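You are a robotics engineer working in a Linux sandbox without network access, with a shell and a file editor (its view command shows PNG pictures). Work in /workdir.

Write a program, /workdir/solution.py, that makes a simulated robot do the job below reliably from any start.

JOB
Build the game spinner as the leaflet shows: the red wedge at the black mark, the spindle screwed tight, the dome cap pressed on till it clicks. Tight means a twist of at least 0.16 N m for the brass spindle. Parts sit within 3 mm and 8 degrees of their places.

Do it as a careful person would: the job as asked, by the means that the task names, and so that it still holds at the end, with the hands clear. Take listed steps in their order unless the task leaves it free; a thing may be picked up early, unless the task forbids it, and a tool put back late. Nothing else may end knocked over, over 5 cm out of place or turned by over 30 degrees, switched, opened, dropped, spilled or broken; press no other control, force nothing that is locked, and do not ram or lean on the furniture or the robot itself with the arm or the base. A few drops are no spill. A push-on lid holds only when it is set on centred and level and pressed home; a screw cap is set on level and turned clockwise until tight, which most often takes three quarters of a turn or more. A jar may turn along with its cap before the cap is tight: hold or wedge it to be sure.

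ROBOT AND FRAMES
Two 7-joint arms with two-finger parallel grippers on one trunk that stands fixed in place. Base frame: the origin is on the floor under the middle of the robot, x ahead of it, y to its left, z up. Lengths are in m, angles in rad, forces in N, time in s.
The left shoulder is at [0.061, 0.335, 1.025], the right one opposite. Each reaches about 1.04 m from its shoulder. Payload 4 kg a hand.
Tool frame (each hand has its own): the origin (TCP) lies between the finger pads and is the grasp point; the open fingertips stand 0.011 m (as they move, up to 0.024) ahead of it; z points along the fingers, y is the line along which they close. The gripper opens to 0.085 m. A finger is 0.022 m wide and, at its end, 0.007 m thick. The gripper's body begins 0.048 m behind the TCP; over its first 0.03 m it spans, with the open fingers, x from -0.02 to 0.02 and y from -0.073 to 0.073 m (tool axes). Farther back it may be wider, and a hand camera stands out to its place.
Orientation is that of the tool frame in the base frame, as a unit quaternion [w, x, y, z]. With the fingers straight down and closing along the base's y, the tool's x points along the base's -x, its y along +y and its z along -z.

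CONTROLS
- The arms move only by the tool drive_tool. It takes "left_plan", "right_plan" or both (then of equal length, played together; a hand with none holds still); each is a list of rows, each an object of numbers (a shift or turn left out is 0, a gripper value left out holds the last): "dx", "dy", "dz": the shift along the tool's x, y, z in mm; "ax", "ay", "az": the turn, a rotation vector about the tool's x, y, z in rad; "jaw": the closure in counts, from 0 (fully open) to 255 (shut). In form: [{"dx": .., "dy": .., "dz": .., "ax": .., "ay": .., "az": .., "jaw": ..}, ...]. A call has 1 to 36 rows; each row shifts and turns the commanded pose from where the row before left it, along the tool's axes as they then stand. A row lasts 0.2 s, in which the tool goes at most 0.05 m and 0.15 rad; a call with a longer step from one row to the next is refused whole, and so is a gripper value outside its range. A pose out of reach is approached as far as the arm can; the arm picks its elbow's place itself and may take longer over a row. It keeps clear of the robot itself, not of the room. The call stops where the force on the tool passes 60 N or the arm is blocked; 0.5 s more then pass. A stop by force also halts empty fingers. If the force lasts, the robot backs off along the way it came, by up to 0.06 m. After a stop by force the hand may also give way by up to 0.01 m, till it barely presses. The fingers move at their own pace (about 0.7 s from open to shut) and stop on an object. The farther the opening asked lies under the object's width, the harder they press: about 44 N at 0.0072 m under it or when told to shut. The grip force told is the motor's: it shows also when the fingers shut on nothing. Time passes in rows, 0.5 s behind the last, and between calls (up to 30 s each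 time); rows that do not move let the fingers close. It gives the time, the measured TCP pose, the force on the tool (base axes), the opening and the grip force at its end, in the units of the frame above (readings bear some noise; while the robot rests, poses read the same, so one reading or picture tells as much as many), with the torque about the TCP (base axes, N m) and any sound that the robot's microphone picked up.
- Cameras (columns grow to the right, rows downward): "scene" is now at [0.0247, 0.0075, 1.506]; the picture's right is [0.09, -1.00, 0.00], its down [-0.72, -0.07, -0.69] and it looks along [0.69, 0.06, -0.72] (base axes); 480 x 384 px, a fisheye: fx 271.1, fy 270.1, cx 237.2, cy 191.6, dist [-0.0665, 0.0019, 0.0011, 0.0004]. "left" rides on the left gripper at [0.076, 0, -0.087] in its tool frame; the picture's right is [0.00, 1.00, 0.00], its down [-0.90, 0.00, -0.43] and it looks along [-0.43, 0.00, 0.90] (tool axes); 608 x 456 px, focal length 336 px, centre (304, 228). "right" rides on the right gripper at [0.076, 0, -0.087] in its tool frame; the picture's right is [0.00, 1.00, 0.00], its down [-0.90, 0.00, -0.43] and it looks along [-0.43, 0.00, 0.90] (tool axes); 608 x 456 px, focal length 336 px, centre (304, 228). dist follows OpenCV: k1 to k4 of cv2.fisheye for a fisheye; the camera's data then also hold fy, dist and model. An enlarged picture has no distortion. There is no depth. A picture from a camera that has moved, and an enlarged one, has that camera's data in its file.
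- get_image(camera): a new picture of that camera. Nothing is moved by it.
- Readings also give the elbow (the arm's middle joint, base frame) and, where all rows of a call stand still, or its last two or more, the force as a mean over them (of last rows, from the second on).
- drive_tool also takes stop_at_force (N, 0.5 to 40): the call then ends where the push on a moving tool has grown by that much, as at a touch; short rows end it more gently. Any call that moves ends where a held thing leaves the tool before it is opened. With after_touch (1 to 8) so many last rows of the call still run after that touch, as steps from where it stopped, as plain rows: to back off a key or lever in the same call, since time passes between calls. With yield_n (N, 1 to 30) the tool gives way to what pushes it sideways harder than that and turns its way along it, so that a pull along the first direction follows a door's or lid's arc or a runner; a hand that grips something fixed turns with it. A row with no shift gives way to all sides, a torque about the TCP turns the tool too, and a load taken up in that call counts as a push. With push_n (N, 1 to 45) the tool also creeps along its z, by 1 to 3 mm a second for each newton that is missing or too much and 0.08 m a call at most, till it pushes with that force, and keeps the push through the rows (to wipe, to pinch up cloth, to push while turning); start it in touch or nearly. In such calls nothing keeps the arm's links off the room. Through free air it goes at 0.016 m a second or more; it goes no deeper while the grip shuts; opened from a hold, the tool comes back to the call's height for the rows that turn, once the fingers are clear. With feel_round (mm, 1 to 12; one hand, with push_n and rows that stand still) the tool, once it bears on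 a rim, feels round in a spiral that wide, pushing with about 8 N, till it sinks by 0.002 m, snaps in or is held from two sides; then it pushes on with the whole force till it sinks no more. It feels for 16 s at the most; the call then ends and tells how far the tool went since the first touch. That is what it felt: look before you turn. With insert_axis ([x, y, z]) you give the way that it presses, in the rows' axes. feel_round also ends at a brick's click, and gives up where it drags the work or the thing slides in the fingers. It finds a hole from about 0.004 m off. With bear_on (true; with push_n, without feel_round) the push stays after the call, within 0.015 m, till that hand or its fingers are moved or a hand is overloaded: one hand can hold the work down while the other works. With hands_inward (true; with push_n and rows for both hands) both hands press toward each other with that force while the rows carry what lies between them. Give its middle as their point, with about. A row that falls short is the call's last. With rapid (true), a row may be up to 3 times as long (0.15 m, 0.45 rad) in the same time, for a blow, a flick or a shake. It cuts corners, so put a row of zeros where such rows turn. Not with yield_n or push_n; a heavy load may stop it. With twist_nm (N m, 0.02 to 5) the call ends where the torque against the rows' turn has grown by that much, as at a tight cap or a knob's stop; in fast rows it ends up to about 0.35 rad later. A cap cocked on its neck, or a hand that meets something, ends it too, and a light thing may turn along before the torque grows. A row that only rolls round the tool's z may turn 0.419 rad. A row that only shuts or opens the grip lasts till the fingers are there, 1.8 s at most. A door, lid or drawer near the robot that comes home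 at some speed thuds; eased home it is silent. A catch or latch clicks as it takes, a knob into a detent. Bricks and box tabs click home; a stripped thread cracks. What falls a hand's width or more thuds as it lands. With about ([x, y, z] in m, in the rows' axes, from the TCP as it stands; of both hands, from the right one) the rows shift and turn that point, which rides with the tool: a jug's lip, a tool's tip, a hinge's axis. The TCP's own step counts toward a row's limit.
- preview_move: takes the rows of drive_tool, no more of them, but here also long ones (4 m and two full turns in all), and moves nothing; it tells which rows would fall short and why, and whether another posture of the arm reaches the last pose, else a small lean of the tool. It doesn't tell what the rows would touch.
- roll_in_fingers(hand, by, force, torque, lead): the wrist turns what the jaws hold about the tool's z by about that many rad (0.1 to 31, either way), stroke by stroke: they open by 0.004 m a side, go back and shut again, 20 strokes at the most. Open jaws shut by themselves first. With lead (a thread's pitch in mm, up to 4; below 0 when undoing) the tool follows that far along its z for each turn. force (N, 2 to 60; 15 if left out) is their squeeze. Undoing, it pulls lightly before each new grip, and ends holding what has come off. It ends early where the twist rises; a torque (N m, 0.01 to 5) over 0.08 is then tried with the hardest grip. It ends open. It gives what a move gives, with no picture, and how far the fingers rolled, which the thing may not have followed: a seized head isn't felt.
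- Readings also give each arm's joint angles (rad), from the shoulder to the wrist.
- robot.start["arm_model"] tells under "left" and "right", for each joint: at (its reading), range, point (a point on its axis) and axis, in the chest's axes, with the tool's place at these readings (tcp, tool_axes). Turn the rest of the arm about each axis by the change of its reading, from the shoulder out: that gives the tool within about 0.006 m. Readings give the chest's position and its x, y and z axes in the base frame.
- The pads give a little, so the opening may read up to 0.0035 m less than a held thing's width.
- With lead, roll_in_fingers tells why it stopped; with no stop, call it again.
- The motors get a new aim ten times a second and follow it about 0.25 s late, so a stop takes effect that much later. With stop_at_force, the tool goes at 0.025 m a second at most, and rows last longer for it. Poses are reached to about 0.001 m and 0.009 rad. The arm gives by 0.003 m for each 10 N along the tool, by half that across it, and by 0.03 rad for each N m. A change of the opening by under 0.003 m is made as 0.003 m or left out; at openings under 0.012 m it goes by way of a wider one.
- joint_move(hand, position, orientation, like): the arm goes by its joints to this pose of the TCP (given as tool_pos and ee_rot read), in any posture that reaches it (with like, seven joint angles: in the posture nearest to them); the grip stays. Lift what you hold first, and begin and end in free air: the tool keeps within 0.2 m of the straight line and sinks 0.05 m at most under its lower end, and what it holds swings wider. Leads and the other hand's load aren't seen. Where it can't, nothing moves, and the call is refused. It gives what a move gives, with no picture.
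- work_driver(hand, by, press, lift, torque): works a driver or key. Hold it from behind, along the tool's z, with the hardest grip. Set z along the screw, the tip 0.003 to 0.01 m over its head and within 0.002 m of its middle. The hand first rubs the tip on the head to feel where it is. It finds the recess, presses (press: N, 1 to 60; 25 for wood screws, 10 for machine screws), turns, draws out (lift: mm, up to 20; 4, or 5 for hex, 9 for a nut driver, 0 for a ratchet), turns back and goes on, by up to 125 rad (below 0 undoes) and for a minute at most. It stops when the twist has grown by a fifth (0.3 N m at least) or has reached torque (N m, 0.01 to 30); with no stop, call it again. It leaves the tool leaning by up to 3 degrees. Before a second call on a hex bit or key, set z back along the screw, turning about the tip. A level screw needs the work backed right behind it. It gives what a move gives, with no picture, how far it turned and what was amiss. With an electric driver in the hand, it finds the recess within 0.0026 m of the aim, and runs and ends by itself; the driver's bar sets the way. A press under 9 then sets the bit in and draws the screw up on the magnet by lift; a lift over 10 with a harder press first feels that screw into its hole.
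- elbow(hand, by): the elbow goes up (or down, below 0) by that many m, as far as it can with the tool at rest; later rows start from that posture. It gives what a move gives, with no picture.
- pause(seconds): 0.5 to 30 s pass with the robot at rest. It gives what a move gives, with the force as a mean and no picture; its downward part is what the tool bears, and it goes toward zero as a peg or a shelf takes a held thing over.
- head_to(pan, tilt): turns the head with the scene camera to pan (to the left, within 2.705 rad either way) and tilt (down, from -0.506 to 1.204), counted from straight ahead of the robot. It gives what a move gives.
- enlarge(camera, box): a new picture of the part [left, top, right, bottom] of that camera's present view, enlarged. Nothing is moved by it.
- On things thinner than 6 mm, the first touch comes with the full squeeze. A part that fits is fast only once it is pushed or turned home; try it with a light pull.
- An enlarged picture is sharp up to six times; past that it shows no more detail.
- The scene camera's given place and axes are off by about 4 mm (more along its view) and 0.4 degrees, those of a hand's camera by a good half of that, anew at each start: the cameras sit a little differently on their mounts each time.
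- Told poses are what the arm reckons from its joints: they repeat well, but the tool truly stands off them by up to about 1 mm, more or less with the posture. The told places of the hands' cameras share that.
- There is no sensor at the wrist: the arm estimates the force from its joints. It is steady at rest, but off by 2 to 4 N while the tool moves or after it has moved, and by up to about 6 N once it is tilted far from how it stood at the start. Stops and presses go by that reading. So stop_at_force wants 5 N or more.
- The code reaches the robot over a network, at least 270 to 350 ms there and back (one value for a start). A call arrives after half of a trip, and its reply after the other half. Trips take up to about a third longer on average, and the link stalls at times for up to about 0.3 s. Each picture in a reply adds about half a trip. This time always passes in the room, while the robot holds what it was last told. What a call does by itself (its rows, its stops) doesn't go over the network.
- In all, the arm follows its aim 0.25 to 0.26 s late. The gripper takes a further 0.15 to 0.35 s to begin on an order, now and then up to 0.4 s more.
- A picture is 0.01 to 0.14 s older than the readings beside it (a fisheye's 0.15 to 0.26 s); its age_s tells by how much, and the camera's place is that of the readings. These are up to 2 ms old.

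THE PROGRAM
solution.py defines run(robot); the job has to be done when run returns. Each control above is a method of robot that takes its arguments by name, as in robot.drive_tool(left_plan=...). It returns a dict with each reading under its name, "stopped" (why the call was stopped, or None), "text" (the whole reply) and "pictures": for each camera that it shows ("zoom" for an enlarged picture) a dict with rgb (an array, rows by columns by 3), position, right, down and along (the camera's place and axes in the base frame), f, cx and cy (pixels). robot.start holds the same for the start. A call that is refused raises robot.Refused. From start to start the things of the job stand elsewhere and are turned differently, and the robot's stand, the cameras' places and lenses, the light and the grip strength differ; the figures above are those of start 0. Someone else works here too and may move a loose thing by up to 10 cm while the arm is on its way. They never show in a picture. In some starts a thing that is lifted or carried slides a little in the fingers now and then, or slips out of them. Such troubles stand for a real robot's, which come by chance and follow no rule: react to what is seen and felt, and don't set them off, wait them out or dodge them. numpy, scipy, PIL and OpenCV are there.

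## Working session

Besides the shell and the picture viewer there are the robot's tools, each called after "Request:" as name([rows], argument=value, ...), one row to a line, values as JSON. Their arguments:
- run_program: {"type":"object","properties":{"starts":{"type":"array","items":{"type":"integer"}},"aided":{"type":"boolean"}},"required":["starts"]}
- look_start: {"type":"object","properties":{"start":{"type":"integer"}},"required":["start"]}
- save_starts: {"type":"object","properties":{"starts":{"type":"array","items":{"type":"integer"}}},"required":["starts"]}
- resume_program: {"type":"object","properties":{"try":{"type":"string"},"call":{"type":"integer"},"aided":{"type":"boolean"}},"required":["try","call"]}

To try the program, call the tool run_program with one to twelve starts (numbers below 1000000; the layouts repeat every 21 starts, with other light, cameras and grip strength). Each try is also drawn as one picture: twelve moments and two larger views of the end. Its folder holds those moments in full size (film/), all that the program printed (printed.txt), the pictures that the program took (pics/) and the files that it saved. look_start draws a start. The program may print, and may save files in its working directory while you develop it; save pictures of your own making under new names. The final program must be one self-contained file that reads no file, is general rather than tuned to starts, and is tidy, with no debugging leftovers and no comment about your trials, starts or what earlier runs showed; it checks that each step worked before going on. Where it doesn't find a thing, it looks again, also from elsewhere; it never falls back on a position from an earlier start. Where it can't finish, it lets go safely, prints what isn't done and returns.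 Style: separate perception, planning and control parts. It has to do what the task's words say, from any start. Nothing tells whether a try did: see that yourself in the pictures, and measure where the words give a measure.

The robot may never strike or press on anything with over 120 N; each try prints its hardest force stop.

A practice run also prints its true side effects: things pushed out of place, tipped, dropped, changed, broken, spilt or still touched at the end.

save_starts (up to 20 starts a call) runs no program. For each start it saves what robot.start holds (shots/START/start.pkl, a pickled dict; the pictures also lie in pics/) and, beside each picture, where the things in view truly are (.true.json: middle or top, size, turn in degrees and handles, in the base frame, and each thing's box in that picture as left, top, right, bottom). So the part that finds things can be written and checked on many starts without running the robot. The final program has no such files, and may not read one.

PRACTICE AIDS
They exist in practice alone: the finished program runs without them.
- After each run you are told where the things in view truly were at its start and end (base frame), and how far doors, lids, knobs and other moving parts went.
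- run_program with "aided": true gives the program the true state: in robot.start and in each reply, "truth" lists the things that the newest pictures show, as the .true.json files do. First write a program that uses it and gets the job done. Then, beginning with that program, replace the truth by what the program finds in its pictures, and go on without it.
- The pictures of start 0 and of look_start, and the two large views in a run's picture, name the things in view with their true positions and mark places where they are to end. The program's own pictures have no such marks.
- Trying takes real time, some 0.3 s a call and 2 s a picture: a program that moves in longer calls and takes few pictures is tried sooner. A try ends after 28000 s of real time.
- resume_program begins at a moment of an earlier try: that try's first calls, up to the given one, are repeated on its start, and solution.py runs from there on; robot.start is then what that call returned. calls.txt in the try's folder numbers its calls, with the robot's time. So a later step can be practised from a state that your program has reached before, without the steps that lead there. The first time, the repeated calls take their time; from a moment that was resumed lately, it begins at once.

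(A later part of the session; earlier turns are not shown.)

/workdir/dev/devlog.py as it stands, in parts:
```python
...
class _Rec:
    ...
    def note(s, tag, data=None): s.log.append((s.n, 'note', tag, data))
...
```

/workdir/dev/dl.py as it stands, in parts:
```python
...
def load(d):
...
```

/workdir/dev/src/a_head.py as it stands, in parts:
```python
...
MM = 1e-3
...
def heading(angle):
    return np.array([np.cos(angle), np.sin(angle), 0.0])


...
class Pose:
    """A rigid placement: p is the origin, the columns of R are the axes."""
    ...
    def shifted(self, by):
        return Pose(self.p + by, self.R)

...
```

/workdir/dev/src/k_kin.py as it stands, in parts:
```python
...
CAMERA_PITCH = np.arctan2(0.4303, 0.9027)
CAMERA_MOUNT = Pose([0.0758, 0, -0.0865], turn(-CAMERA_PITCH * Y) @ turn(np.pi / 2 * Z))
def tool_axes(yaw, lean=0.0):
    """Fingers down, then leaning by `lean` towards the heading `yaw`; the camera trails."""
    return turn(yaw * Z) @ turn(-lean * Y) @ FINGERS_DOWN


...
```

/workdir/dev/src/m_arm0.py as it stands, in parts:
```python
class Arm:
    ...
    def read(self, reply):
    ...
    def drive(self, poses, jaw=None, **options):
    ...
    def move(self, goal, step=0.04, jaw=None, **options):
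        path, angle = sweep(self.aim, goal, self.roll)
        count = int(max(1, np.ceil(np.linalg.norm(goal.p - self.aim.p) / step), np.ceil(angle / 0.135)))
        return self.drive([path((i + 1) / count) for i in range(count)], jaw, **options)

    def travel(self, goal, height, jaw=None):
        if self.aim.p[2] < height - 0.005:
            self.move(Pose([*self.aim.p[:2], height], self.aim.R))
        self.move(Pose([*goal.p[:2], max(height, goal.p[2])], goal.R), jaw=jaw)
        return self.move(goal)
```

```bash
cd /workdir/dev; cat src/c_parts.py src/k_kin.py
```

```text
# --------------------------------------------------------------------------------------
# The kit and its leaflet. The base's frame lies in the wheel's middle, on the pockets'
# floor, with x pointing away from the black mark.
# --------------------------------------------------------------------------------------

BOARD_TOP, TABLE_TOP = -23 * MM, -34 * MM
HUB_TOP, STUD_TOP, PIN_TOP = 7 * MM, 21 * MM, 75 * MM
MARK = np.array([[-125.0, 13.2, 0.5], [-125.0, -13.2, 0.5], [-106.1, 0.0, 0.5]])

BASE = Shape([lathe([(20, 0), (20, 5.5), (18.5, 7)], count=48, spacing=3),
              block((-130, 110), (-110, 110), (-23, 0)),
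              lathe([(103, 0), (103, 5)], count=24), lathe([(4, 7), (4, 21)], count=12)],
             [marking(circle(95.8, 5.2, count=180), spacing=4),
              marking(circle(103.1, 5.2, count=180), spacing=4), marking(MARK)], outlined=1)
BOARD = Shape([block((-165, 135), (-315, 315), (-34, -23), spacing=4)])


def wedge_shape():
    arc = np.linspace(-1, 1, 9) * np.arcsin(34.75 / 95.2)
    outline = np.concatenate([[(20.6, 6.6), (20.6, -6.6)], 95.2 * np.column_stack([np.cos(arc), np.sin(arc)])])
    return Shape([prism(outline, 0.5, 7.4), lathe([(6.4, 7.4), (6.4, 24)], (64, 0), 24, creased=False),
                  lathe([(7.2, 24), (5, 27)], (64, 0), 24)])


def ring_shape(radius, height):
    return Shape([lathe([(radius, 0), (radius, height)])],
                 [marking(circle(4.5, height)), marking(circle(4.5, 0), -Z)])


def arrow_shape():
    return Shape([block((-62.7, 56.3), (-5.9, 5.9), (0.2, 4.7), creased=False), lathe([(13, 0), (13, 13)]),
                  prism([(56.3, -14.7), (81.9, 0), (56.3, 14.7)], 0.2, 4.7, creased=False),
                  prism([(-81.9, 14.7), (-81.9, -14.7), (-62.7, -6.1), (-62.7, 6.1)], 0.2, 4.7, creased=False)],
                 [marking(circle(4.5, 13))])


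@dataclass(frozen=True, eq=False)
class Part:
    name: str
    kind: str               # wedge, spindle, ring, arrow or cap
    shape: Shape
    hue: tuple              # lowest and highest, in degrees; None for a colourless part
    shade: tuple            # range of saturation, or of brightness for a colourless part
    grip: tuple             # the cylinder that the jaws take: x, radius, bottom, top (mm)
    seat: Pose              # its place in the base's frame

    @property
    def is_round(self):
        return self.kind not in ("wedge", "arrow")

    @property
    def grip_point(self):
        x, _, bottom, top = self.grip
        return np.array([x, 0, (bottom + top) / 2]) * MM

    @property
    def width(self):
        return 2 * self.grip[1] * MM


def seat(height, degrees=0):
    return Pose(height * MM * Z, turn(np.radians(degrees) * Z))


WEDGE = wedge_shape()
WEDGES = [Part(f"{colour} wedge", "wedge", WEDGE, hue, (saturation, 1), (64, 6.5, 8, 24), seat(0, degrees))
          for colour, hue, saturation, degrees in (
              ("purple", (250, 295), 0.35, 45), ("yellow", (40, 62), 0.62, 90),
              ("teal", (163, 192), 0.4, 135), ("red", (-18, 9), 0.55, 180),
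              ("orange", (11, 33), 0.62, -135), ("blue", (197, 235), 0.45, -90),
              ("pink", (303, 340), 0.35, -45), ("green", (110, 160), 0.35, 0))]
SPINDLE = Part("spindle", "spindle",
               Shape([lathe([(13.3, 0), (13.3, 22.5), (11.8, 24)]), lathe([(4, 24), (4, 66.8), (2.8, 68)], count=24)],
                     [marking(circle(4.2, 0), -Z)]),
               (28, 58), (0.6, 1), (0, 13.2, 2, 22.5), seat(7))
BUSH = Part("bush", "ring", ring_shape(12, 10), None, (0.6, 3), (0, 12, 0, 10), seat(31))
ARROW = Part("arrow", "arrow", arrow_shape(), None, (0, 0.33), (0, 13, 0, 13), seat(41, -90))
COLLAR = Part("collar", "ring", ring_shape(10.5, 9), None, (0.12, 0.75), (0, 10.5, 0, 9), seat(54))
CAP = Part("dome cap", "cap", Shape([lathe([(11, 0), (11, 15), (7, 20)])], [marking(circle(4.2, 0), -Z)]),
           (-18, 9), (0.55, 1), (0, 11, 0, 15), seat(63))
LEAFLET_ORDER = [SPINDLE, *WEDGES, BUSH, ARROW, COLLAR, CAP]


# --------------------------------------------------------------------------------------
# The robot's build
# --------------------------------------------------------------------------------------

SHOULDER = np.array([0.061, 0.335, 1.025])
UPPER_ARM, FOREARM, HAND = 0.4208, 0.3143, 0.3095
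FINGERS_DOWN = np.diag([-1.0, 1.0, -1.0])
FULL_OPENING = 0.0853
CAMERA_PITCH = np.arctan2(0.4303, 0.9027)
CAMERA_MOUNT = Pose([0.0758, 0, -0.0865], turn(-CAMERA_PITCH * Y) @ turn(np.pi / 2 * Z))


def tool_axes(yaw, lean=0.0):
    """Fingers down, then leaning by `lean` towards the heading `yaw`; the camera trails."""
    return turn(yaw * Z) @ turn(-lean * Y) @ FINGERS_DOWN


def fingertip_reach(opening):
    """How far the fingertips stand ahead of the TCP."""
    return np.sqrt(0.0571 ** 2 - (opening / 2 - 0.0053) ** 2) - 0.0328


@lru_cache(maxsize=None)
def hand_shape(opening_mm):
    """The gripper in the tool's frame: two pads, their links, the body and the camera."""
    half, tip = opening_mm / 2, fingertip_reach(opening_mm * MM) / MM
    pads = [block((-11, 11), (side * half, side * (half + 6.8)), (tip - 37.5, tip), spacing=3) for side in (1, -1)]
    links = [Solid([level(rectangle((-x, x), (side * inner, side * outer)), z) for x, inner, outer, z in (
        (19.5, min(half, 22), max(half + 40, 62), -52), (14, half + 2, half + 26, tip - 37.5),
        (8, half + 6, half + 11, tip - 14))], spacing=5) for side in (1, -1)]
    body = [block((-20, 20), (-73, 73), (-78, -48), spacing=8), lathe([(48, -330), (48, -135), (39, -78)], count=12, spacing=15),
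            block((30, 96), (-24, 24), (-125, -93), spacing=8), block((30, 82), (-46, 46), (-175, -135), spacing=10)]
    return Shape(pads + links + body)


def arm_posture(tool):
    """Shoulder-to-wrist distance and the three wrist angles of the left arm, elbow up."""
    to_wrist = tool.p - HAND * tool.z - SHOULDER
    stretch = np.linalg.norm(to_wrist)
    across = unit(np.cross(Z, to_wrist))
    cosine = (FOREARM ** 2 + stretch ** 2 - UPPER_ARM ** 2) / (2 * FOREARM * stretch)
    forearm = turn(across * np.arccos(np.clip(cosine, -1, 1))) @ unit(to_wrist)
    hinge = unit(np.cross(forearm, tool.z))
    twist = np.arctan2(np.cross(across, hinge) @ forearm, across @ hinge)
    roll = np.arctan2(np.cross(hinge, -tool.y) @ tool.z, hinge @ -tool.y)
    return stretch, twist, between(forearm, tool.z), roll


def ease_of_reach(tool):
    """Above zero where the arm holds this pose; 1 where it is well away from every limit."""
    stretch, twist, bend, roll = arm_posture(tool)
    return min((0.722 - stretch) / 0.02, (stretch - 0.262) / 0.03, (1.9 - abs(twist)) / 0.6,
               (1.98 - bend) / 0.15, (bend - 0.2) / 0.2, (2.98 - abs(roll)) / 0.25, 1.0)


def sweep(start, end, start_roll):
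    """Poses along the straight way, turning the way round that the wrist's roll allows."""
    tilts = [turn_vector(swing(-Z, pose.z)) for pose in (start, end)]
    yaws = [azimuth(-turn(-tilt) @ pose.x) for tilt, pose in zip(tilts, (start, end))]

    def at(share, spin):
        tilt = turn(tilts[0] + share * (tilts[1] - tilts[0]))
        return Pose(start.p + share * (end.p - start.p), tilt @ tool_axes(yaws[0] + share * spin))

    spin = wrap(yaws[1] - yaws[0])
    rolls = np.unwrap([start_roll] + [arm_posture(at(s, spin))[3] for s in np.linspace(0, 1, 13)])
    if abs(rolls[-1]) > np.pi + 0.05:
        spin += 2 * np.pi * np.sign(rolls[-1])
    return lambda share: at(share, spin), np.hypot(spin, np.linalg.norm(tilts[1] - tilts[0]))
```

```bash
cd /workdir/dev; cat src/d_fit.py src/m_arm0.py build.sh devlog.py dl.py core2.py exp_survey.py
```

```text
# --------------------------------------------------------------------------------------
# Perception: pictures, and the fitting of shapes to their edges
# --------------------------------------------------------------------------------------

class View:
    """One picture of the hand camera, with the tool's pose and opening at that moment."""

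    def __init__(self, picture, opening, mount=CAMERA_MOUNT, balance=np.ones(3)):
        rgb = np.asarray(picture["rgb"], np.float32) * np.float32(balance)
        self.tone = cv2.GaussianBlur(rgb, (0, 0), 0.7) / max(np.percentile(rgb[::4, ::4].max(2), 80), 20)
        axes = Rotation.from_matrix(np.column_stack([picture[key] for key in ("right", "down", "along")]))
        self.tool = Pose(picture["position"], axes.as_matrix()) @ CAMERA_MOUNT.inverse()
        self.camera = self.tool @ mount
        self.focal, self.centre = picture["f"], np.array([picture["cx"], picture["cy"]]) - 0.5
        self.size = np.array(rgb.shape[1::-1])
        self.fingers = hand_shape(round(opening / MM)).solids[:5]

    def project(self, points, camera=None):
        local = (camera or self.camera).inverse()(points)
        return self.centre + self.focal * local[..., :2] / np.maximum(local[..., 2:], 1e-3)

    def on_level(self, pixels, z):
        """Where the rays through these pixels meet the horizontal plane at height z."""
        rays = (np.asarray(pixels, float) - self.centre) / self.focal @ self.camera.R[:, :2].T + self.camera.z
        return self.camera.p + rays * (z - self.camera.p[2]) / np.minimum(rays[..., 2:], -0.05)

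    def pixel_size(self, point):
        return max((np.asarray(point) - self.camera.p) @ self.camera.z, 0.05) / self.focal

    def shows(self, points, others=()):
        """Which points lie in the picture and are hidden neither by the hand nor by `others`."""
        pixels = self.project(points)
        shown = np.all((pixels >= 4) & (pixels <= self.size - 5), axis=-1)
        for solids, place in [(self.fingers, self.tool)] + [(shape.solids, place) for shape, place in others]:
            back = place.inverse()
            for solid in solids:
                shown[shown] = ~solid.hides(back(points[shown]), back(self.camera.p), 0.6 * MM)
        return shown

    def sample(self, pixels):
        pixels = np.asarray(pixels, np.float32)
        values = cv2.remap(self.tone, pixels.reshape(len(pixels), -1, 2), None, cv2.INTER_LINEAR,
                           borderMode=cv2.BORDER_REPLICATE)
        return values.reshape(pixels.shape[:-1] + (3,))


def coloured_like(part, tones):
    """Which of these white-balanced tones can belong to the part."""
    hue, saturation, value = np.moveaxis(cv2.cvtColor(tones.reshape(len(tones), -1, 3), cv2.COLOR_RGB2HSV), 2, 0)
    low, high = part.shade
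    if part.hue is None:
        like = (low <= value) & (value <= high) & (saturation * value < 0.07 + 0.15 * value)
    else:
        like = ((hue - part.hue[0]) % 360 < part.hue[1] - part.hue[0]) & (saturation > low) & (value > 0.12)
    return like.reshape(tones.shape[:-1])


class Outline:
    """The edges of a shape that a view should show: place on the shape, pixel, normal, length."""

    def __init__(self, view, shape, pose, others=()):
        index = shape.seen_edges(pose.inverse()(view.camera.p))
        shown = view.shows(pose(shape.points[index]), others)
        self.share = shown.mean() if len(index) else 0.0
        self.view, self.points = view, shape.points[index[shown]]
        self.pixels = view.project(pose(self.points))
        along = view.project(pose(self.points + 0.1 * shape.extents[index[shown]])) - self.pixels
        self.normals = unit(along)[:, ::-1] * [1, -1]
        self.pixel_size = view.pixel_size(pose(shape.middle))
        self.lengths = 10 * np.linalg.norm(along, axis=1) * self.pixel_size / MM

    def __len__(self):
        return len(self.points)

    def match(self, reach):
        """Looks along each normal, `reach` far, for the likeliest edge in the picture."""
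        self.reach = reach = max(reach / self.pixel_size, 2.0)
        step = max(0.5, reach / 24)
        offsets = np.arange(-reach - 2 * step, reach + 2.01 * step, step)
        line = self.pixels[:, None] + offsets[None, :, None] * self.normals[:, None]
        sideways = 1.5 * (self.normals[:, ::-1] * [1, -1])[:, None]
        left, middle, right = (self.view.sample(line + k * sideways) for k in (-1, 0, 1))
        profile = (left + middle + right) / 3
        slope = np.linalg.norm(profile[:, 2:] - profile[:, :-2], axis=2) / (2 * step)
        askew = np.linalg.norm(right - left, axis=2)[:, 2:-2] / 3
        before, here, after, offsets = slope[:, :-2], slope[:, 1:-1], slope[:, 2:], offsets[2:-2]
        strength = ((here >= before) & (here > after)) * np.maximum(here - askew, 0)
        merit = np.sqrt(np.minimum(strength, 0.15)) * np.exp(-0.5 * (offsets / (0.7 * reach)) ** 2)
        best = np.arange(len(self)), merit.argmax(1)
        curve = np.maximum(2 * here[best] - before[best] - after[best], 1e-6)
        self.offsets = offsets[best[1]] + step * np.clip(0.5 * (after[best] - before[best]) / curve, -0.5, 0.5)
        self.found = self.pixels + self.offsets[:, None] * self.normals
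        self.weights = self.lengths * np.clip((strength[best] - 0.006) / 0.03, 0, 1)
        return self

    def misses(self, pose, camera=None):
        """Distances to the matched edges, in units of the expected scatter."""
        gaps = ((self.view.project(pose(self.points), camera) - self.found) * self.normals).sum(1)
        return gaps / (self.reach / 3)


def solve(residuals, values, weights, rounds=4):
    """Robust Gauss-Newton. The values count in units of their prior spread around zero."""
    identity = np.eye(len(values))
    for _ in range(rounds):
        now = residuals(values)
        slopes = np.column_stack([(residuals(values + step) - now) / 1e-4 for step in 1e-4 * identity])
        trust = 0.1 * weights / (1 + now ** 2) ** 2
        values = values - np.linalg.solve(slopes.T @ (trust[:, None] * slopes) + identity,
                                          slopes.T @ (trust * now) + values)
    return values


def refine(views, shape, start, spread, others=(), reaches=(3, 1.5, 0.8, 0.4), axes=np.eye(3)):
    """Fits a pose near `start`. `spread` is what shift (mm) and turn (rad) along `axes` to expect."""
    spread = np.array(spread) * [MM, MM, MM, 1, 1, 1]
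    pivot = start(shape.middle)

    def placed(values):
        shift, twist = (values * spread).reshape(2, 3) @ axes.T
        return start.turned(turn(twist), pivot).shifted(shift)

    values = np.zeros(6)
    for reach in reaches:
        outlines = [Outline(view, shape, placed(values), others) for view in views]
        outlines = [outline.match(reach * MM) for outline in outlines if len(outline) > 5]
        if outlines:
            values = solve(lambda v: np.concatenate([outline.misses(placed(v)) for outline in outlines]),
                           values, np.concatenate([outline.weights for outline in outlines]))
    return placed(values)


def edge_support(view, shape, pose, others=(), least_share=0.3):
    """The share of the shape's visible edges that the picture bears out."""
    outline = Outline(view, shape, pose, others)
    if len(outline) < 8 or outline.share < least_share:
        return 0.0
    outline.match(0.6 * MM)
    close = np.abs(outline.offsets) < max(0.35 * MM / outline.pixel_size, 0.9)
    return float(outline.weights @ close / outline.lengths.sum())


def support(view, part, pose, others=()):
    """How well edges and colour together bear out that the part is at this pose (0 to 1)."""
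    body = pose(part.shape.body)
    body = body[view.shows(body, others)]
    if len(body) < 3:
        return 0.0
    colour = coloured_like(part, view.sample(view.project(body))).mean()
    return edge_support(view, part.shape, pose, others) * min(1.0, colour / 0.6)


class Arm:
    def __init__(self, robot, side):
        self.robot, self.side = robot, side
        self.read(robot.start)
        self.aim = self.pose

    def read(self, reply):
        w, x, y, z = reply[self.side + "_ee_rot"]
        self.pose = Pose(reply[self.side + "_tool_pos"], Rotation.from_quat([x, y, z, w]).as_matrix())
        self.opening = reply[self.side + "_opening"]
        self.force = np.array(reply[self.side + "_ft_force"])
        self.torque = np.array(reply[self.side + "_wrist_torque"])
        self.roll = reply[self.side + "_joint angles"][6]
        self.reply = reply
        return reply

    def drive(self, poses, jaw=None, **options):
        for first in range(0, len(poses), 36):
            rows = []
            for pose in poses[first:first + 36]:
                step = self.aim.inverse() @ pose
                row = dict(zip(("dx", "dy", "dz", "ax", "ay", "az"),
                               map(float, [*step.p / MM, *turn_vector(step.R)])))
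                rows.append(row if jaw is None else {**row, "jaw": jaw})
                self.aim = pose
            reply = self.read(self.robot.drive_tool(**{self.side + "_plan": rows}, **options))
            self.follow_reading()
            if reply["stopped"]:
                break
        return reply

    def follow_reading(self):
        miss = self.pose.p - self.aim.p
        twist = turn_vector(self.pose.R @ self.aim.R.T)
        self.aim = Pose(self.aim.p + miss - 0.8 * np.clip(miss, -0.7 * MM, 0.7 * MM),
                        turn(twist - 0.8 * np.clip(twist, -0.007, 0.007)) @ self.aim.R)

    def move(self, goal, step=0.04, jaw=None, **options):
        path, angle = sweep(self.aim, goal, self.roll)
        count = int(max(1, np.ceil(np.linalg.norm(goal.p - self.aim.p) / step), np.ceil(angle / 0.135)))
        return self.drive([path((i + 1) / count) for i in range(count)], jaw, **options)

    def travel(self, goal, height, jaw=None):
        if self.aim.p[2] < height - 0.005:
            self.move(Pose([*self.aim.p[:2], height], self.aim.R))
        self.move(Pose([*goal.p[:2], max(height, goal.p[2])], goal.R), jaw=jaw)
        return self.move(goal)

#!/bin/bash
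cd /workdir/dev; cat "$@" > ../solution.py

# ---- development harness ----
import pickle as _pk, traceback as _tb
class _Rec:
    def __init__(s, robot):
        s._r = robot; s.start = robot.start; s.Refused = robot.Refused; s.n = 0
        s.log = [(0, 'start', {}, s._strip(robot.start))]
    def _strip(s, r):
        r = dict(r); r['pictures'] = {k: {a: b for a, b in v.items() if a != 'rgb'} for k, v in r.get('pictures', {}).items()}; r.pop('text', None) if r.get('left_joint angles') is None else None
        return r
    def __getattr__(s, name):
        def call(**k):
            s.n += 1
            r = getattr(s._r, name)(**k)
            s.log.append((s.n, name, k, s._strip(r)))
            return r
        return call
    def note(s, tag, data=None): s.log.append((s.n, 'note', tag, data))
_run = run
def run(robot):
    rec = _Rec(robot); globals()['REC'] = rec
    try: _run(rec)
    except Exception: _tb.print_exc(); print(_tb.format_exc())
    finally: _pk.dump(rec.log, open('log.pkl', 'wb'))
"""dev: load a logged run"""
import pickle,glob,cv2,json,numpy as np
def load(d):
    log=pickle.load(open(d+'/log.pkl','rb'))
    files=sorted(f for f in glob.glob(d+'/pics/*.png') if not f.split('/')[-1].startswith('000'))
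    out=[];tag=None;k=0;last=log[0][3]
    for n,name,kw,r in log:
        if name=='note': tag=kw; continue
        if 'left_opening' in r: last=r
        if name=='start':
            for c,p in r['pictures'].items(): p['rgb']=cv2.imread(d+'/pics/000_%s.png'%c)[:,:,::-1].copy()
            continue
        for c,p in r['pictures'].items():
            if 'png' in p: p['rgb']=cv2.imdecode(np.frombuffer(p['png'],np.uint8),1)
            else: p['rgb']=cv2.imread(files[k])[:,:,::-1].copy()
            k+=1
            out.append(dict(tag=tag,n=n,pic=p,last=last,truth={t['name']:t for t in r.get('truth',[])}))
    return log,out
def draw(view,items,scale=2,crop=None):
    im=cv2.resize(np.clip(view.rgb,0,255).astype(np.uint8)[:,:,::-1],None,fx=scale,fy=scale,interpolation=cv2.INTER_CUBIC).copy()
    for px,col in items:
        for u in px: cv2.circle(im,tuple(np.round(((u+0.5)*scale-0.5)*16).astype(int)),14,col,-1,cv2.LINE_AA,4)
    return im
import sys,os,glob
_d='/workdir/dev/src/'
_skip=('m_arm0.py',)
exec(compile(''.join(open(_d+f).read() for f in ['a_head.py','b_shapes.py','c_parts.py','k_kin.py','d_fit.py']+[f for f in ('e_find.py','f_plan.py','m_arm.py','n_eye.py','p_job.py') if os.path.exists(_d+f)]),'solution_src','exec'))
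from dl import *; from mont import mont
np.set_printoptions(precision=3,suppress=True,linewidth=200)
TN={'spindle':'brass spindle','bush':'nylon bush','arrow':'spinner arrow','collar':'top collar','dome cap':'dome cap'}
def tname(p): return TN.get(p.name,p.name.replace(' wedge',' game wedge'))
def start_truth(s):
    th={}
    for k in (s%21,s%21+21):
        for f in glob.glob(f'/workdir/shots/{k}/pics/*.true.json'):
            for t in json.load(open(f))['things']: th[t['name']]=t
    if s%21==19: th['nylon bush']=dict(centre=[0.805,0.286,0.755],yaw=0,tilt=0)
    return th
def true_base(th):
    b=th['spinner base']; yaw=np.radians(b['yaw']+90)
    return Pose(np.array(b['centre'])+0.01*heading(yaw)+[0,0,0.001],turn(yaw*Z))
def true_pose(part,th):
    t=th[tname(part)]; R=turn(np.radians(t['yaw']+(90 if part.kind=='wedge' else 0))*Z)
    return Pose(np.array(t['centre'])-R@part.shape.middle,R)
def show(view,items=(),scale=1,text=None):
    im=np.clip(view.tone*190,0,255).astype(np.uint8)[:,:,::-1]
    im=cv2.resize(im,None,fx=scale,fy=scale,interpolation=cv2.INTER_CUBIC).copy()
    for it in items:
        px=Outline(view,it[0],it[1]).pixels
        for u in px: cv2.circle(im,tuple(np.round(((u+0.5)*scale-0.5)*16).astype(int)),12,it[2] if len(it)>2 else (0,255,0),-1,cv2.LINE_AA,4)
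    return im
def camera_pose(point, dist, yaw, pitch):
    R = tool_axes(yaw, pitch - CAMERA_PITCH)
    along = (Pose(R=R) @ CAMERA_MOUNT).z
    return Pose(np.array(point) - dist * along - R @ CAMERA_MOUNT.p, R)
def run(robot):
    L = Arm(robot, 'left'); Rr = Arm(robot, 'right')
    th = {t['name']: t for t in robot.start['truth']}
    b = th['spinner base']; yaw = np.radians(b['yaw'] + 90)
    hub = np.array(b['centre']) + 0.01 * heading(yaw)
    p = Rr.aim.p.copy(); goal = np.array([0.40, -0.30, 1.12])
    Rr.drive([Pose(p + (goal - p) * (i + 1) / 10, Rr.aim.R) for i in range(10)])
    def shot(tag, pose, box=None):
        r = L.travel(pose, 0.9)
        if r["stopped"] or np.linalg.norm(L.pose.p-pose.p)>0.003: print(tag, round(ease_of_reach(pose), 2), np.round(arm_posture(pose), 2), r['left_joint angles'], np.round((L.pose.p - pose.p) * 1000, 1), r['stopped'])
        robot.note(tag)
        robot.get_image(camera='left') if box is None else robot.enlarge(camera='left', box=box)
    shot('leaf', camera_pose(hub + [0.2, 0.0, 0.02], 0.36, -0.15, 0.85), [154, 80, 454, 305])
    shot('back', camera_pose(hub + [0.07, 0.0, -0.02], 0.31, -0.3, 0.55))
    for k, (yw, pitch, d) in enumerate([(-0.5, 0.6, 0.27), (-1.6, 0.44, 0.25), (-3.1, 0.25, 0.24), (-4.7, 0.44, 0.25), (-5.8, 0.42, 0.22)]):
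        shot('cal%d' % k, camera_pose(hub, d, yw, pitch))
    shot('front', camera_pose(hub + [-0.23, -0.1, -0.03], 0.42, -6.0, 0.1))
    shot('board', camera_pose(hub + [-0.03, 0, -0.03], 0.5, -6.0, 0.35))
```

View /workdir/start0/pics/000_scene.png

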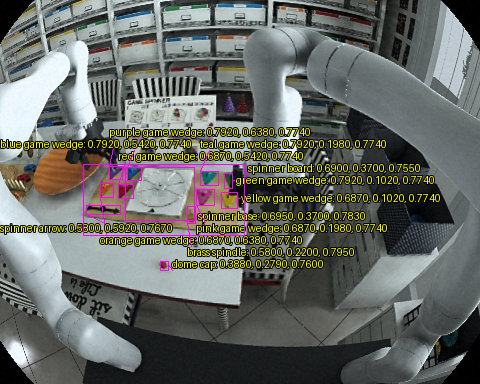

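```bash
cd /workdir; ls runs runs/007_start0 runs/007_start0/pics shots/0 shots/0/pics; cat shots/0/pics/000_scene.true.json | python3 -c "
import json,sys
d=json.load(sys.stdin)
for t in d['things']: print(t)
print([k for k in d])"; cat dev/mont.py; nproc; free -g
```

```text
runs:
003_start0
004_start0
005_start1
006_start1
007_start0
007_start12
007_start16
007_start19
007_start20
007_start7
008_start0

runs/007_start0:
calls.txt
film
film.png
log.pkl
pics
printed.txt
solution.py

runs/007_start0/pics:
000_left.json
000_left.png
000_right.json
000_right.png
000_scene.json
000_scene.png
005_zoom.json
005_zoom.png
008_left.json
008_left.png
012_left.json
012_left.png
016_left.json
016_left.png
019_left.json
019_left.png
023_left.json
023_left.png
027_left.json
027_left.png
030_left.json
030_left.png
034_left.json
034_left.png

shots/0:
pics
start.pkl

shots/0/pics:
000_left.json
000_left.png
000_left.true.json
000_right.json
000_right.png
000_right.true.json
000_scene.json
000_scene.png
000_scene.true.json
{'name': 'spinner base', 'centre': [0.695, 0.37, 0.783], 'size': [0.22, 0.24, 0.044], 'yaw': -90.0, 'tilt': 0, 'foot_top_z': [0.761, 0.805], 'box': [125, 167, 194, 220]}
{'name': 'red game wedge', 'centre': [0.687, 0.542, 0.774], 'size': [0.07, 0.075, 0.027], 'yaw': -90.0, 'tilt': 0, 'foot_top_z': [0.761, 0.788], 'box': [118, 184, 133, 198]}
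{'name': 'teal game wedge', 'centre': [0.792, 0.198, 0.774], 'size': [0.07, 0.075, 0.027], 'yaw': -90.0, 'tilt': 0, 'foot_top_z': [0.761, 0.788], 'box': [200, 171, 218, 185]}
{'name': 'yellow game wedge', 'centre': [0.687, 0.102, 0.774], 'size': [0.07, 0.075, 0.027], 'yaw': -90.0, 'tilt': 0, 'foot_top_z': [0.761, 0.788], 'box': [221, 192, 237, 208]}
{'name': 'purple game wedge', 'centre': [0.792, 0.638, 0.774], 'size': [0.07, 0.075, 0.027], 'yaw': -90.0, 'tilt': 0, 'foot_top_z': [0.761, 0.788], 'box': [109, 166, 122, 179]}
{'name': 'green game wedge', 'centre': [0.792, 0.102, 0.774], 'size': [0.07, 0.075, 0.027], 'yaw': -90.0, 'tilt': 0, 'foot_top_z': [0.761, 0.788], 'box': [224, 173, 232, 188]}
{'name': 'pink game wedge', 'centre': [0.687, 0.198, 0.774], 'size': [0.07, 0.075, 0.027], 'yaw': -90.0, 'tilt': 0, 'foot_top_z': [0.761, 0.788], 'box': [196, 189, 214, 205]}
{'name': 'blue game wedge', 'centre': [0.792, 0.542, 0.774], 'size': [0.07, 0.075, 0.027], 'yaw': -90.0, 'tilt': 0, 'foot_top_z': [0.761, 0.788], 'box': [127, 167, 141, 180]}
{'name': 'orange game wedge', 'centre': [0.687, 0.638, 0.774], 'size': [0.07, 0.075, 0.027], 'yaw': -90.0, 'tilt': 0, 'foot_top_z': [0.761, 0.788], 'box': [100, 183, 113, 197]}
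{'name': 'nylon bush', 'centre': [0.534, 0.342, 0.762], 'size': [0.024, 0.023, 0.01], 'yaw': -178.0, 'tilt': 44, 'foot_top_z': [0.75, 0.774]}
{'name': 'spinner arrow', 'centre': [0.58, 0.592, 0.767], 'size': [0.164, 0.03, 0.013], 'yaw': -90.0, 'tilt': 0, 'foot_top_z': [0.761, 0.774], 'box': [86, 205, 120, 214]}
{'name': 'top collar', 'centre': [0.485, 0.187, 0.754], 'size': [0.021, 0.02, 0.009], 'yaw': 148.0, 'tilt': 0, 'foot_top_z': [0.75, 0.759]}
{'name': 'brass spindle', 'centre': [0.58, 0.22, 0.795], 'size': [0.027, 0.027, 0.068], 'yaw': -90.0, 'tilt': 0, 'foot_top_z': [0.761, 0.829], 'box': [187, 206, 195, 223]}
{'name': 'dome cap', 'centre': [0.388, 0.279, 0.76], 'size': [0.022, 0.022, 0.021], 'yaw': 130.0, 'tilt': 0, 'foot_top_z': [0.75, 0.771], 'box': [160, 261, 168, 270]}
{'name': 'spinner board', 'centre': [0.69, 0.37, 0.755], 'size': [0.63, 0.3, 0.011], 'yaw': -90.0, 'tilt': 0, 'foot_top_z': [0.75, 0.761], 'box': [83, 164, 244, 235]}
['time_s', 'things']
import sys,cv2,numpy as np
def mont(files,out,cols=3,scale=1.0,labels=None):
    ims=[cv2.imread(f) if isinstance(f,str) else f for f in files]
    h=max(i.shape[0] for i in ims); w=max(i.shape[1] for i in ims)
    rows=(len(ims)+cols-1)//cols
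    M=np.zeros((rows*h,cols*w,3),np.uint8)
    for k,i in enumerate(ims):
        r,c=divmod(k,cols); M[r*h:r*h+i.shape[0],c*w:c*w+i.shape[1]]=i
        lab=labels[k] if labels else (files[k][-28:] if isinstance(files[k],str) else '')
        cv2.putText(M,str(lab),(c*w+4,r*h+16),0,0.5,(0,0,0),3); cv2.putText(M,str(lab),(c*w+4,r*h+16),0,0.5,(0,255,255),1)
    if scale!=1: M=cv2.resize(M,None,fx=scale,fy=scale,interpolation=cv2.INTER_AREA if scale<1 else cv2.INTER_CUBIC)
    cv2.imwrite(out,M)
if __name__=='__main__':
    mont(sys.argv[4:],sys.argv[1],int(sys.argv[2]),float(sys.argv[3]))
2
               total        used        free      shared  buff/cache   available
Mem:               3           0           3           0           0           3
Swap:              0           0           0
```

```bash
cd /workdir/dev; cat > exp_mech.py <<'EOF'
def camera_pose(point, dist, yaw, pitch):
    R = tool_axes(yaw, pitch - CAMERA_PITCH)
    along = (Pose(R=R) @ CAMERA_MOUNT).z
    return Pose(np.array(point) - dist * along - R @ CAMERA_MOUNT.p, R)
def jaw_for(w): return int(np.clip(round((85.3 - w / MM) / 0.335), 0, 255))
def run(robot):
    np.set_printoptions(precision=4, suppress=True)
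    L = Arm(robot, 'left'); Rr = Arm(robot, 'right')
    th = {t['name']: t for t in robot.start['truth']}
    b = th['spinner base']; yaw = np.radians(b['yaw'] + 90)
    hub = np.array(b['centre']) + 0.01 * heading(yaw) + [0, 0, 0.001]
    p = Rr.aim.p.copy(); goal = np.array([0.40, -0.30, 1.12])
    Rr.drive([Pose(p + (goal - p) * (i + 1) / 10, Rr.aim.R) for i in range(10)])
    def say(tag, r=None):
        r = r or L.reply
        print(tag, '|', r['text'][:330].replace('\n', ' ') if tag[0] == '*' else (L.pose.p, L.force, L.opening, r['left_grasp_force'], r['stopped']))
    def zoom(tag):
        robot.note(tag); robot.enlarge(camera='left', box=[204, 230, 404, 380])
    def grip(w):
        L.drive([L.aim], jaw=jaw_for(w))
    s = np.array(th['brass spindle']['centre']); bottom = s[2] - 0.034
    R = tool_axes(-0.5)
    g = Pose([s[0], s[1], bottom + 0.030], R)
    L.travel(g.shifted([0, 0, 0.07]), 0.92, jaw=jaw_for(0.045)); zoom('pre')
    L.move(g, step=0.02); grip(0.0); say('*grip'); zoom('held')
    L.move(g.shifted([0, 0, 0.08]))
    t = Pose(hub + [0, 0, 0.007 + 0.030], tool_axes(-1.0))
    L.travel(t.shifted([0, 0, 0.022]), 0.90); L.move(t.shifted([0, 0, 0.020])); say('hover'); zoom('hover')
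    L.move(t, step=0.002, stop_at_force=5); say('*down'); zoom('down')
    r = L.read(robot.roll_in_fingers(hand='left', by=12, lead=1.25, torque=0.22)); L.aim = L.pose
    print(r['text']); zoom('rolled')
    r = L.read(robot.roll_in_fingers(hand='left', by=12, lead=1.25, torque=0.22)); L.aim = L.pose
    print(r['text']); zoom('rolled')
    L.move(L.aim.shifted([0, 0, 0.08])); zoom('up')
    print([t for t in robot.get_image(camera='left')['truth'] if t['name'] in ('brass spindle', 'spinner base')])
EOF
./build.sh src/a_head.py src/b_shapes.py src/c_parts.py src/k_kin.py src/m_arm0.py exp_mech.py devlog.py
```

```text
(no output)
```

Request:
run_program(starts=[0], aided=true)

```text
start 0: the program ran to its end; ended at 123 s after 22 calls; force stops 0; side effects: none; picture: runs/009_start0/film.png
truly, at the start (base frame, m): spinner base middle [0.695, 0.37, 0.783], turned -90.0 degrees; red game wedge middle [0.687, 0.542, 0.774], turned -90.0 degrees; teal game wedge middle [0.792, 0.198, 0.774], turned -90.0 degrees; yellow game wedge middle [0.687, 0.102, 0.774], turned -90.0 degrees; purple game wedge middle [0.792, 0.638, 0.774], turned -90.0 degrees; green game wedge middle [0.792, 0.102, 0.774], turned -90.0 degrees; pink game wedge middle [0.687, 0.198, 0.774], turned -90.0 degrees; blue game wedge middle [0.792, 0.542, 0.774], turned -90.0 degrees; orange game wedge middle [0.687, 0.638, 0.774], turned -90.0 degrees; nylon bush middle [0.534, 0.342, 0.762], turned -178.0 degrees; spinner arrow middle [0.58, 0.592, 0.767], turned -90.0 degrees; top collar middle [0.485, 0.187, 0.754], turned 148.0 degrees; brass spindle middle [0.58, 0.22, 0.795], turned -90.0 degrees; dome cap middle [0.388, 0.279, 0.76], turned 130.0 degrees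; spinner board middle [0.69, 0.37, 0.755], turned -90.0 degrees
truly, at the end (base frame, m): spinner base middle [0.695, 0.37, 0.783], turned -90.0 degrees; red game wedge middle [0.687, 0.542, 0.774], turned -90.0 degrees; teal game wedge middle [0.792, 0.198, 0.774], turned -90.0 degrees; yellow game wedge middle [0.687, 0.102, 0.774], turned -90.0 degrees; purple game wedge middle [0.792, 0.638, 0.774], turned -90.0 degrees; green game wedge middle [0.792, 0.102, 0.774], turned -90.0 degrees; pink game wedge middle [0.687, 0.198, 0.774], turned -90.0 degrees; blue game wedge middle [0.792, 0.542, 0.774], turned -90.0 degrees; orange game wedge middle [0.687, 0.638, 0.774], turned -90.0 degrees; spinner arrow middle [0.58, 0.592, 0.767], turned -90.0 degrees; brass spindle middle [0.705, 0.37, 0.828], turned -55.0 degrees; dome cap middle [0.388, 0.279, 0.76], turned 130.0 degrees; spinner board middle [0.69, 0.37, 0.755], turned -90.0 degrees; spinner leaflet middle [0.972, 0.398, 0.883], turned -87.0 degrees
ngles: [0.4, 0.817, 0.332, 1.536, -0.325, 0.843, -2.592] left_elbow: [0.3
hover | (array([0.7049, 0.3698, 0.8413]), array([ 1.1,  0.9, -0.8]), 0.0268, 43.7, None)
*down | time: 20.7 left_tool_pos: [0.7049, 0.3702, 0.8291] left_ee_rot: [0.0, 0.479, 0.878, -0.002] left_ft_force: [0.8, 1.2, -0.4] left_wrist_torque: [-0.26, 0.15, -0.07] left_opening: 0.0268 left_grasp_force: 43.8 left_joint angles: [0.031, 1.002, 0.246, 0.949, -0.223, 1.215, -1.962] left_elbow: [0.4152, 0.324, 1.2501] right_tool_pos:
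time: 70.1
left_tool_pos: [0.7055, 0.3697, 0.8263]
left_ee_rot: [0.001, 0.976, -0.216, -0.003]
left_ft_force: [0.7, 0.9, 0.5]
left_mean force: [0.5, 0.88, 0.57]
left_wrist_torque: [-0.18, -0.06, -0.08]
left_opening: 0.0409
left_grasp_force: 0.0
left_joint angles: [-0.113, 1.014, -0.131, 0.93, 0.119, 1.211, 0.438]
left_elbow: [0.414, 0.3761, 1.2481]
right_tool_pos: [0.4002, -0.3, 1.1208]
right_ee_rot: [0.0, 0.001, 1.0, 0.0]
right_ft_force: [0.6, -1.0, 0.4]
right_mean force: [0.65, -1.01, 0.3]
right_wrist_torque: [0.22, 0.22, 0.09]
right_opening: 0.0851
right_grasp_force: 0.0
right_joint angles: [0.138, 0.065, 0.058, 1.552, -0.003, 1.525, 3.061]
right_elbow: [0.088, -0.3318, 1.445]
chest position: [-0.0, 0.0001, 1.0249]
chest axes: [[1.0, 0.0, 0.0], [0.0, 1.0, 0.0], [0.0, 0.0, 1.0]]
head pan, tilt: [0.094, 0.81]
fingers rolled: 12.008
strokes: 5
time: 120.0
left_tool_pos: [0.705, 0.3699, 0.8235]
left_ee_rot: [0.004, -0.069, 0.998, 0.004]
left_ft_force: [0.3, 0.0, 0.0]
left_mean force: [0.34, -0.19, -0.02]
left_wrist_torque: [0.1, 0.04, -0.05]
left_opening: 0.0409
left_grasp_force: 0.1
left_joint angles: [-0.281, 1.073, -0.595, 0.951, 0.557, 1.244, 2.779]
left_elbow: [0.4121, 0.438, 1.229]
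right_tool_pos: [0.4002, -0.3, 1.1208]
right_ee_rot: [0.0, 0.001, 1.0, 0.0]
right_ft_force: [0.3, 0.4, -0.2]
right_mean force: [0.31, 0.39, -0.2]
right_wrist_torque: [0.0, 0.23, 0.12]
right_opening: 0.0851
right_grasp_force: 0.1
right_joint angles: [0.138, 0.065, 0.058, 1.552, -0.003, 1.525, 3.061]
right_elbow: [0.088, -0.3318, 1.445]
chest position: [-0.0, 0.0001, 1.0249]
chest axes: [[1.0, 0.0, 0.0], [0.0, 1.0, 0.0], [0.0, 0.0, 1.0]]
head pan, tilt: [0.094, 0.81]
fingers rolled: 12.008
strokes: 5
[{'name': 'spinner base', 'centre': [0.695, 0.37, 0.783], 'size': [0.22, 0.24, 0.044], 'yaw': -90.0, 'tilt': 0, 'foot_top_z': [0.761, 0.805]}, {'name': 'brass spindle', 'centre': [0.705, 0.37, 0.828], 'size': [0.027, 0.027, 0.068], 'yaw': -55.0, 'tilt': 0, 'foot_top_z': [0.794, 0.862]}]
```

```bash
cd /workdir/dev; head -c 1200 ../runs/009_start0/printed.txt; cat ../runs/009_start0/calls.txt | cut -c1-200; python3 mont.py m.png 3 0.7 ../runs/009_start0/pics/*zoom.png; python3 -c "
import pickle
log=pickle.load(open('../runs/009_start0/log.pkl','rb'))
for n,name,k,r in log:
    if name in('roll_in_fingers',) or (name=='drive_tool' and 'stop_at_force' in k): print(n,name,{a:b for a,b in r.items() if not a.startswith('right') and a not in ('text','truth')}); print(r['text'][-300:])
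"
```

```text
*grip | time: 10.5 left_tool_pos: [0.5796, 0.2204, 0.7915] left_ee_rot: [0.001, 0.247, 0.969, 0.0] left_ft_force: [0.6, 0.4, -0.5] left_mean force: [0.14, 0.65, -0.71] left_wrist_torque: [-0.19, -0.02, -0.16] left_opening: 0.0268 left_grasp_force: 43.7 left_joint angles: [0.4, 0.817, 0.332, 1.536, -0.325, 0.843, -2.592] left_elbow: [0.3
hover | (array([0.7049, 0.3698, 0.8413]), array([ 1.1,  0.9, -0.8]), 0.0268, 43.7, None)
*down | time: 20.7 left_tool_pos: [0.7049, 0.3702, 0.8291] left_ee_rot: [0.0, 0.479, 0.878, -0.002] left_ft_force: [0.8, 1.2, -0.4] left_wrist_torque: [-0.26, 0.15, -0.07] left_opening: 0.0268 left_grasp_force: 43.8 left_joint angles: [0.031, 1.002, 0.246, 0.949, -0.223, 1.215, -1.962] left_elbow: [0.4152, 0.324, 1.2501] right_tool_pos:
time: 70.1
left_tool_pos: [0.7055, 0.3697, 0.8263]
left_ee_rot: [0.001, 0.976, -0.216, -0.003]
left_ft_force: [0.7, 0.9, 0.5]
left_mean force: [0.5, 0.88, 0.57]
left_wrist_torque: [-0.18, -0.06, -0.08]
left_opening: 0.0409
left_grasp_force: 0.0
left_joint angles: [-0.113, 1.014, -0.131, 0.93, 0.119, 1.211, 0.438]
left_elbow: [0.414, 0.3761, 1.2481]
right_tool_pos: [0.4002, -0.3, 1.1208]
right_ee_rot: [0.0, 0.001, 1.0, 0.0]
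right_1 3.2 s drive_tool
2 5.6 s drive_tool
3 6.8 s drive_tool
4 7.1 s enlarge
5 8.9 s drive_tool
6 10.5 s drive_tool
7 10.9 s enlarge
8 12.2 s drive_tool
9 13.3 s drive_tool
10 15.1 s drive_tool
11 16.3 s drive_tool
12 17.4 s drive_tool
13 17.7 s enlarge
14 20.7 s drive_tool
15 21.1 s enlarge
16 70.1 s roll_in_fingers
17 70.4 s enlarge
18 120.0 s roll_in_fingers
19 120.4 s enlarge
20 121.8 s drive_tool
21 122.1 s enlarge
22 122.6 s get_image
14 drive_tool {'stopped': "stopped in row 10 (left hand): the force on the tool changed by as much as was asked; the commanded pose now lies on the row's line, as far along as the tool got", 'time': 20.7, 'left_tool_pos': [0.7049, 0.3702, 0.8291], 'left_ee_rot': [0.0, 0.479, 0.878, -0.002], 'left_ft_force': [0.8, 1.2, -0.4], 'left_wrist_torque': [-0.26, 0.15, -0.07], 'left_opening': 0.0268, 'left_grasp_force': 43.8, 'left_joint angles': [0.031, 1.002, 0.246, 0.949, -0.223, 1.215, -1.962], 'left_elbow': [0.4152, 0.324, 1.2501], "left joints allow a turn about the tool's z of": [5.585, -1.222], 'chest position': [-0.0, 0.0001, 1.0249], 'chest axes': [[1.0, 0.0, 0.0], [0.0, 1.0, 0.0], [0.0, 0.0, 1.0]], 'head pan, tilt': [0.094, 0.81], 'stopped in row 10 (left hand)': "the force on the tool changed by as much as was asked; the commanded pose now lies on the row's line, as far along as the tool got", 'pictures': {}}
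.222]
chest position: [-0.0, 0.0001, 1.0249]
chest axes: [[1.0, 0.0, 0.0], [0.0, 1.0, 0.0], [0.0, 0.0, 1.0]]
head pan, tilt: [0.094, 0.81]
stopped in row 10 (left hand): the force on the tool changed by as much as was asked; the commanded pose now lies on the row's line, as far along as the tool got
16 roll_in_fingers {'stopped': None, 'time': 70.1, 'left_tool_pos': [0.7055, 0.3697, 0.8263], 'left_ee_rot': [0.001, 0.976, -0.216, -0.003], 'left_ft_force': [0.7, 0.9, 0.5], 'left_mean force': [0.5, 0.88, 0.57], 'left_wrist_torque': [-0.18, -0.06, -0.08], 'left_opening': 0.0409, 'left_grasp_force': 0.0, 'left_joint angles': [-0.113, 1.014, -0.131, 0.93, 0.119, 1.211, 0.438], 'left_elbow': [0.414, 0.3761, 1.2481], 'chest position': [-0.0, 0.0001, 1.0249], 'chest axes': [[1.0, 0.0, 0.0], [0.0, 1.0, 0.0], [0.0, 0.0, 1.0]], 'head pan, tilt': [0.094, 0.81], 'fingers rolled': 12.008, 'strokes': 5, 'pictures': {}}
51
right_grasp_force: 0.0
right_joint angles: [0.138, 0.065, 0.058, 1.552, -0.003, 1.525, 3.061]
right_elbow: [0.088, -0.3318, 1.445]
chest position: [-0.0, 0.0001, 1.0249]
chest axes: [[1.0, 0.0, 0.0], [0.0, 1.0, 0.0], [0.0, 0.0, 1.0]]
head pan, tilt: [0.094, 0.81]
fingers rolled: 12.008
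strokes: 5
18 roll_in_fingers {'stopped': None, 'time': 120.0, 'left_tool_pos': [0.705, 0.3699, 0.8235], 'left_ee_rot': [0.004, -0.069, 0.998, 0.004], 'left_ft_force': [0.3, 0.0, 0.0], 'left_mean force': [0.34, -0.19, -0.02], 'left_wrist_torque': [0.1, 0.04, -0.05], 'left_opening': 0.0409, 'left_grasp_force': 0.1, 'left_joint angles': [-0.281, 1.073, -0.595, 0.951, 0.557, 1.244, 2.779], 'left_elbow': [0.4121, 0.438, 1.229], 'chest position': [-0.0, 0.0001, 1.0249], 'chest axes': [[1.0, 0.0, 0.0], [0.0, 1.0, 0.0], [0.0, 0.0, 1.0]], 'head pan, tilt': [0.094, 0.81], 'fingers rolled': 12.008, 'strokes': 5, 'pictures': {}}
51
right_grasp_force: 0.1
right_joint angles: [0.138, 0.065, 0.058, 1.552, -0.003, 1.525, 3.061]
right_elbow: [0.088, -0.3318, 1.445]
chest position: [-0.0, 0.0001, 1.0249]
chest axes: [[1.0, 0.0, 0.0], [0.0, 1.0, 0.0], [0.0, 0.0, 1.0]]
head pan, tilt: [0.094, 0.81]
fingers rolled: 12.008
strokes: 5
```

View /workdir/dev/m.png

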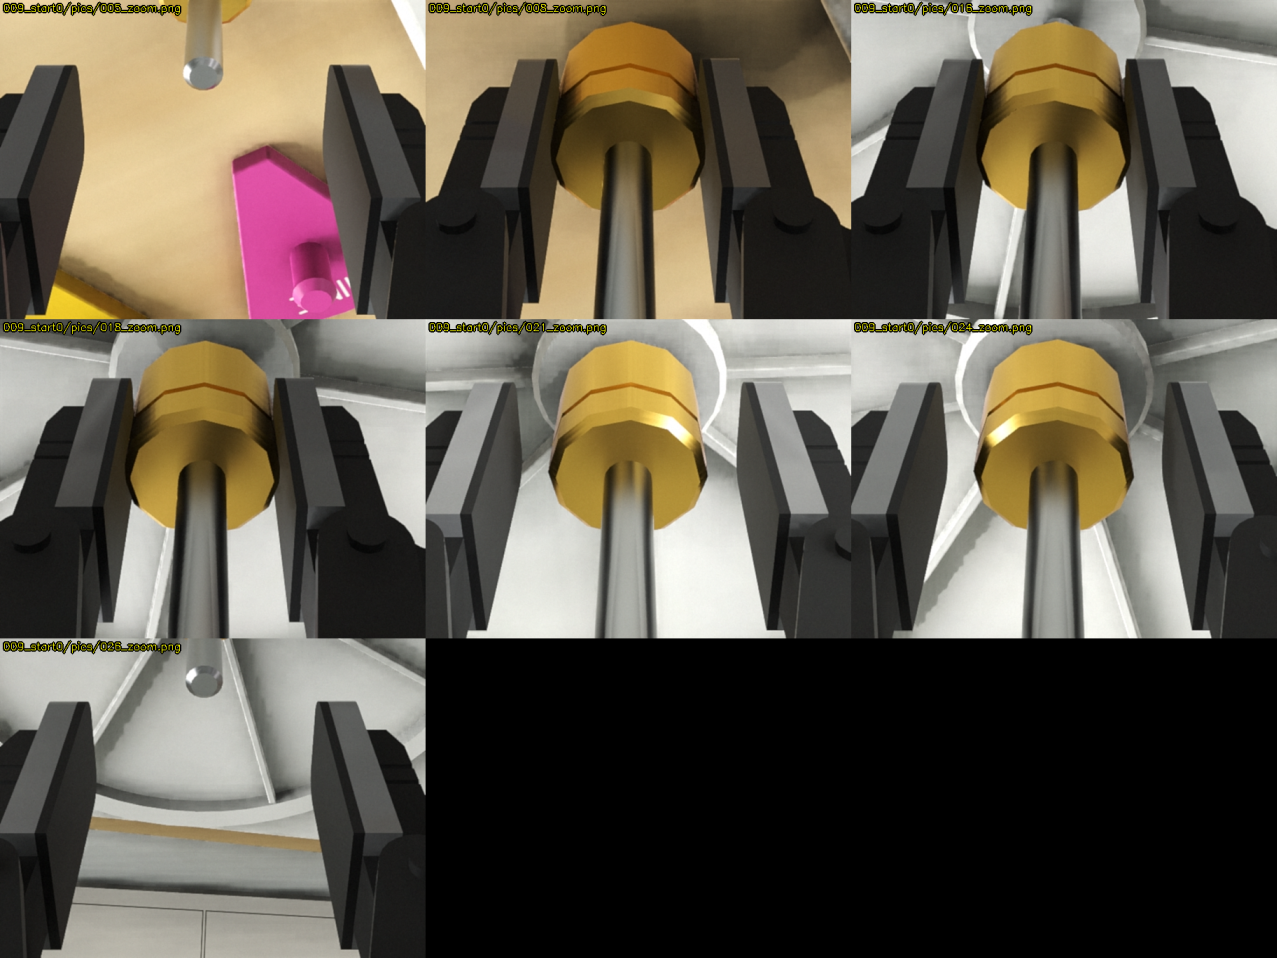

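```bash
cd /workdir/dev; cat > exp_mech2.py <<'EOF'
def jaw_for(w): return int(np.clip(round((85.3 - w / MM) / 0.335), 0, 255))
def run(robot):
    np.set_printoptions(precision=4, suppress=True)
    r0 = robot.pause(seconds=0.5); robot.start = r0
    L = Arm(robot, 'left')
    def brief(r): return {a: b for a, b in r.items() if not a.startswith(('right', 'chest', 'head')) and a not in ('text', 'truth', 'pictures', 'left_elbow', 'left_joint angles', 'left_ee_rot')}
    def zoom(tag):
        robot.note(tag); return robot.enlarge(camera='left', box=[204, 230, 404, 380])
    for k in range(2):
        r = L.read(robot.roll_in_fingers(hand='left', by=25, lead=1.25, torque=0.22)); L.aim = L.pose
        print(brief(r)); 
        print([t for t in zoom('rolled')['truth'] if t['name'] in ('brass spindle', 'spinner base')])
    L.move(L.aim.shifted([0, 0, 0.08])); zoom('up')
EOF
./build.sh src/a_head.py src/b_shapes.py src/c_parts.py src/k_kin.py src/m_arm0.py exp_mech2.py devlog.py
```

```text
(no output)
```

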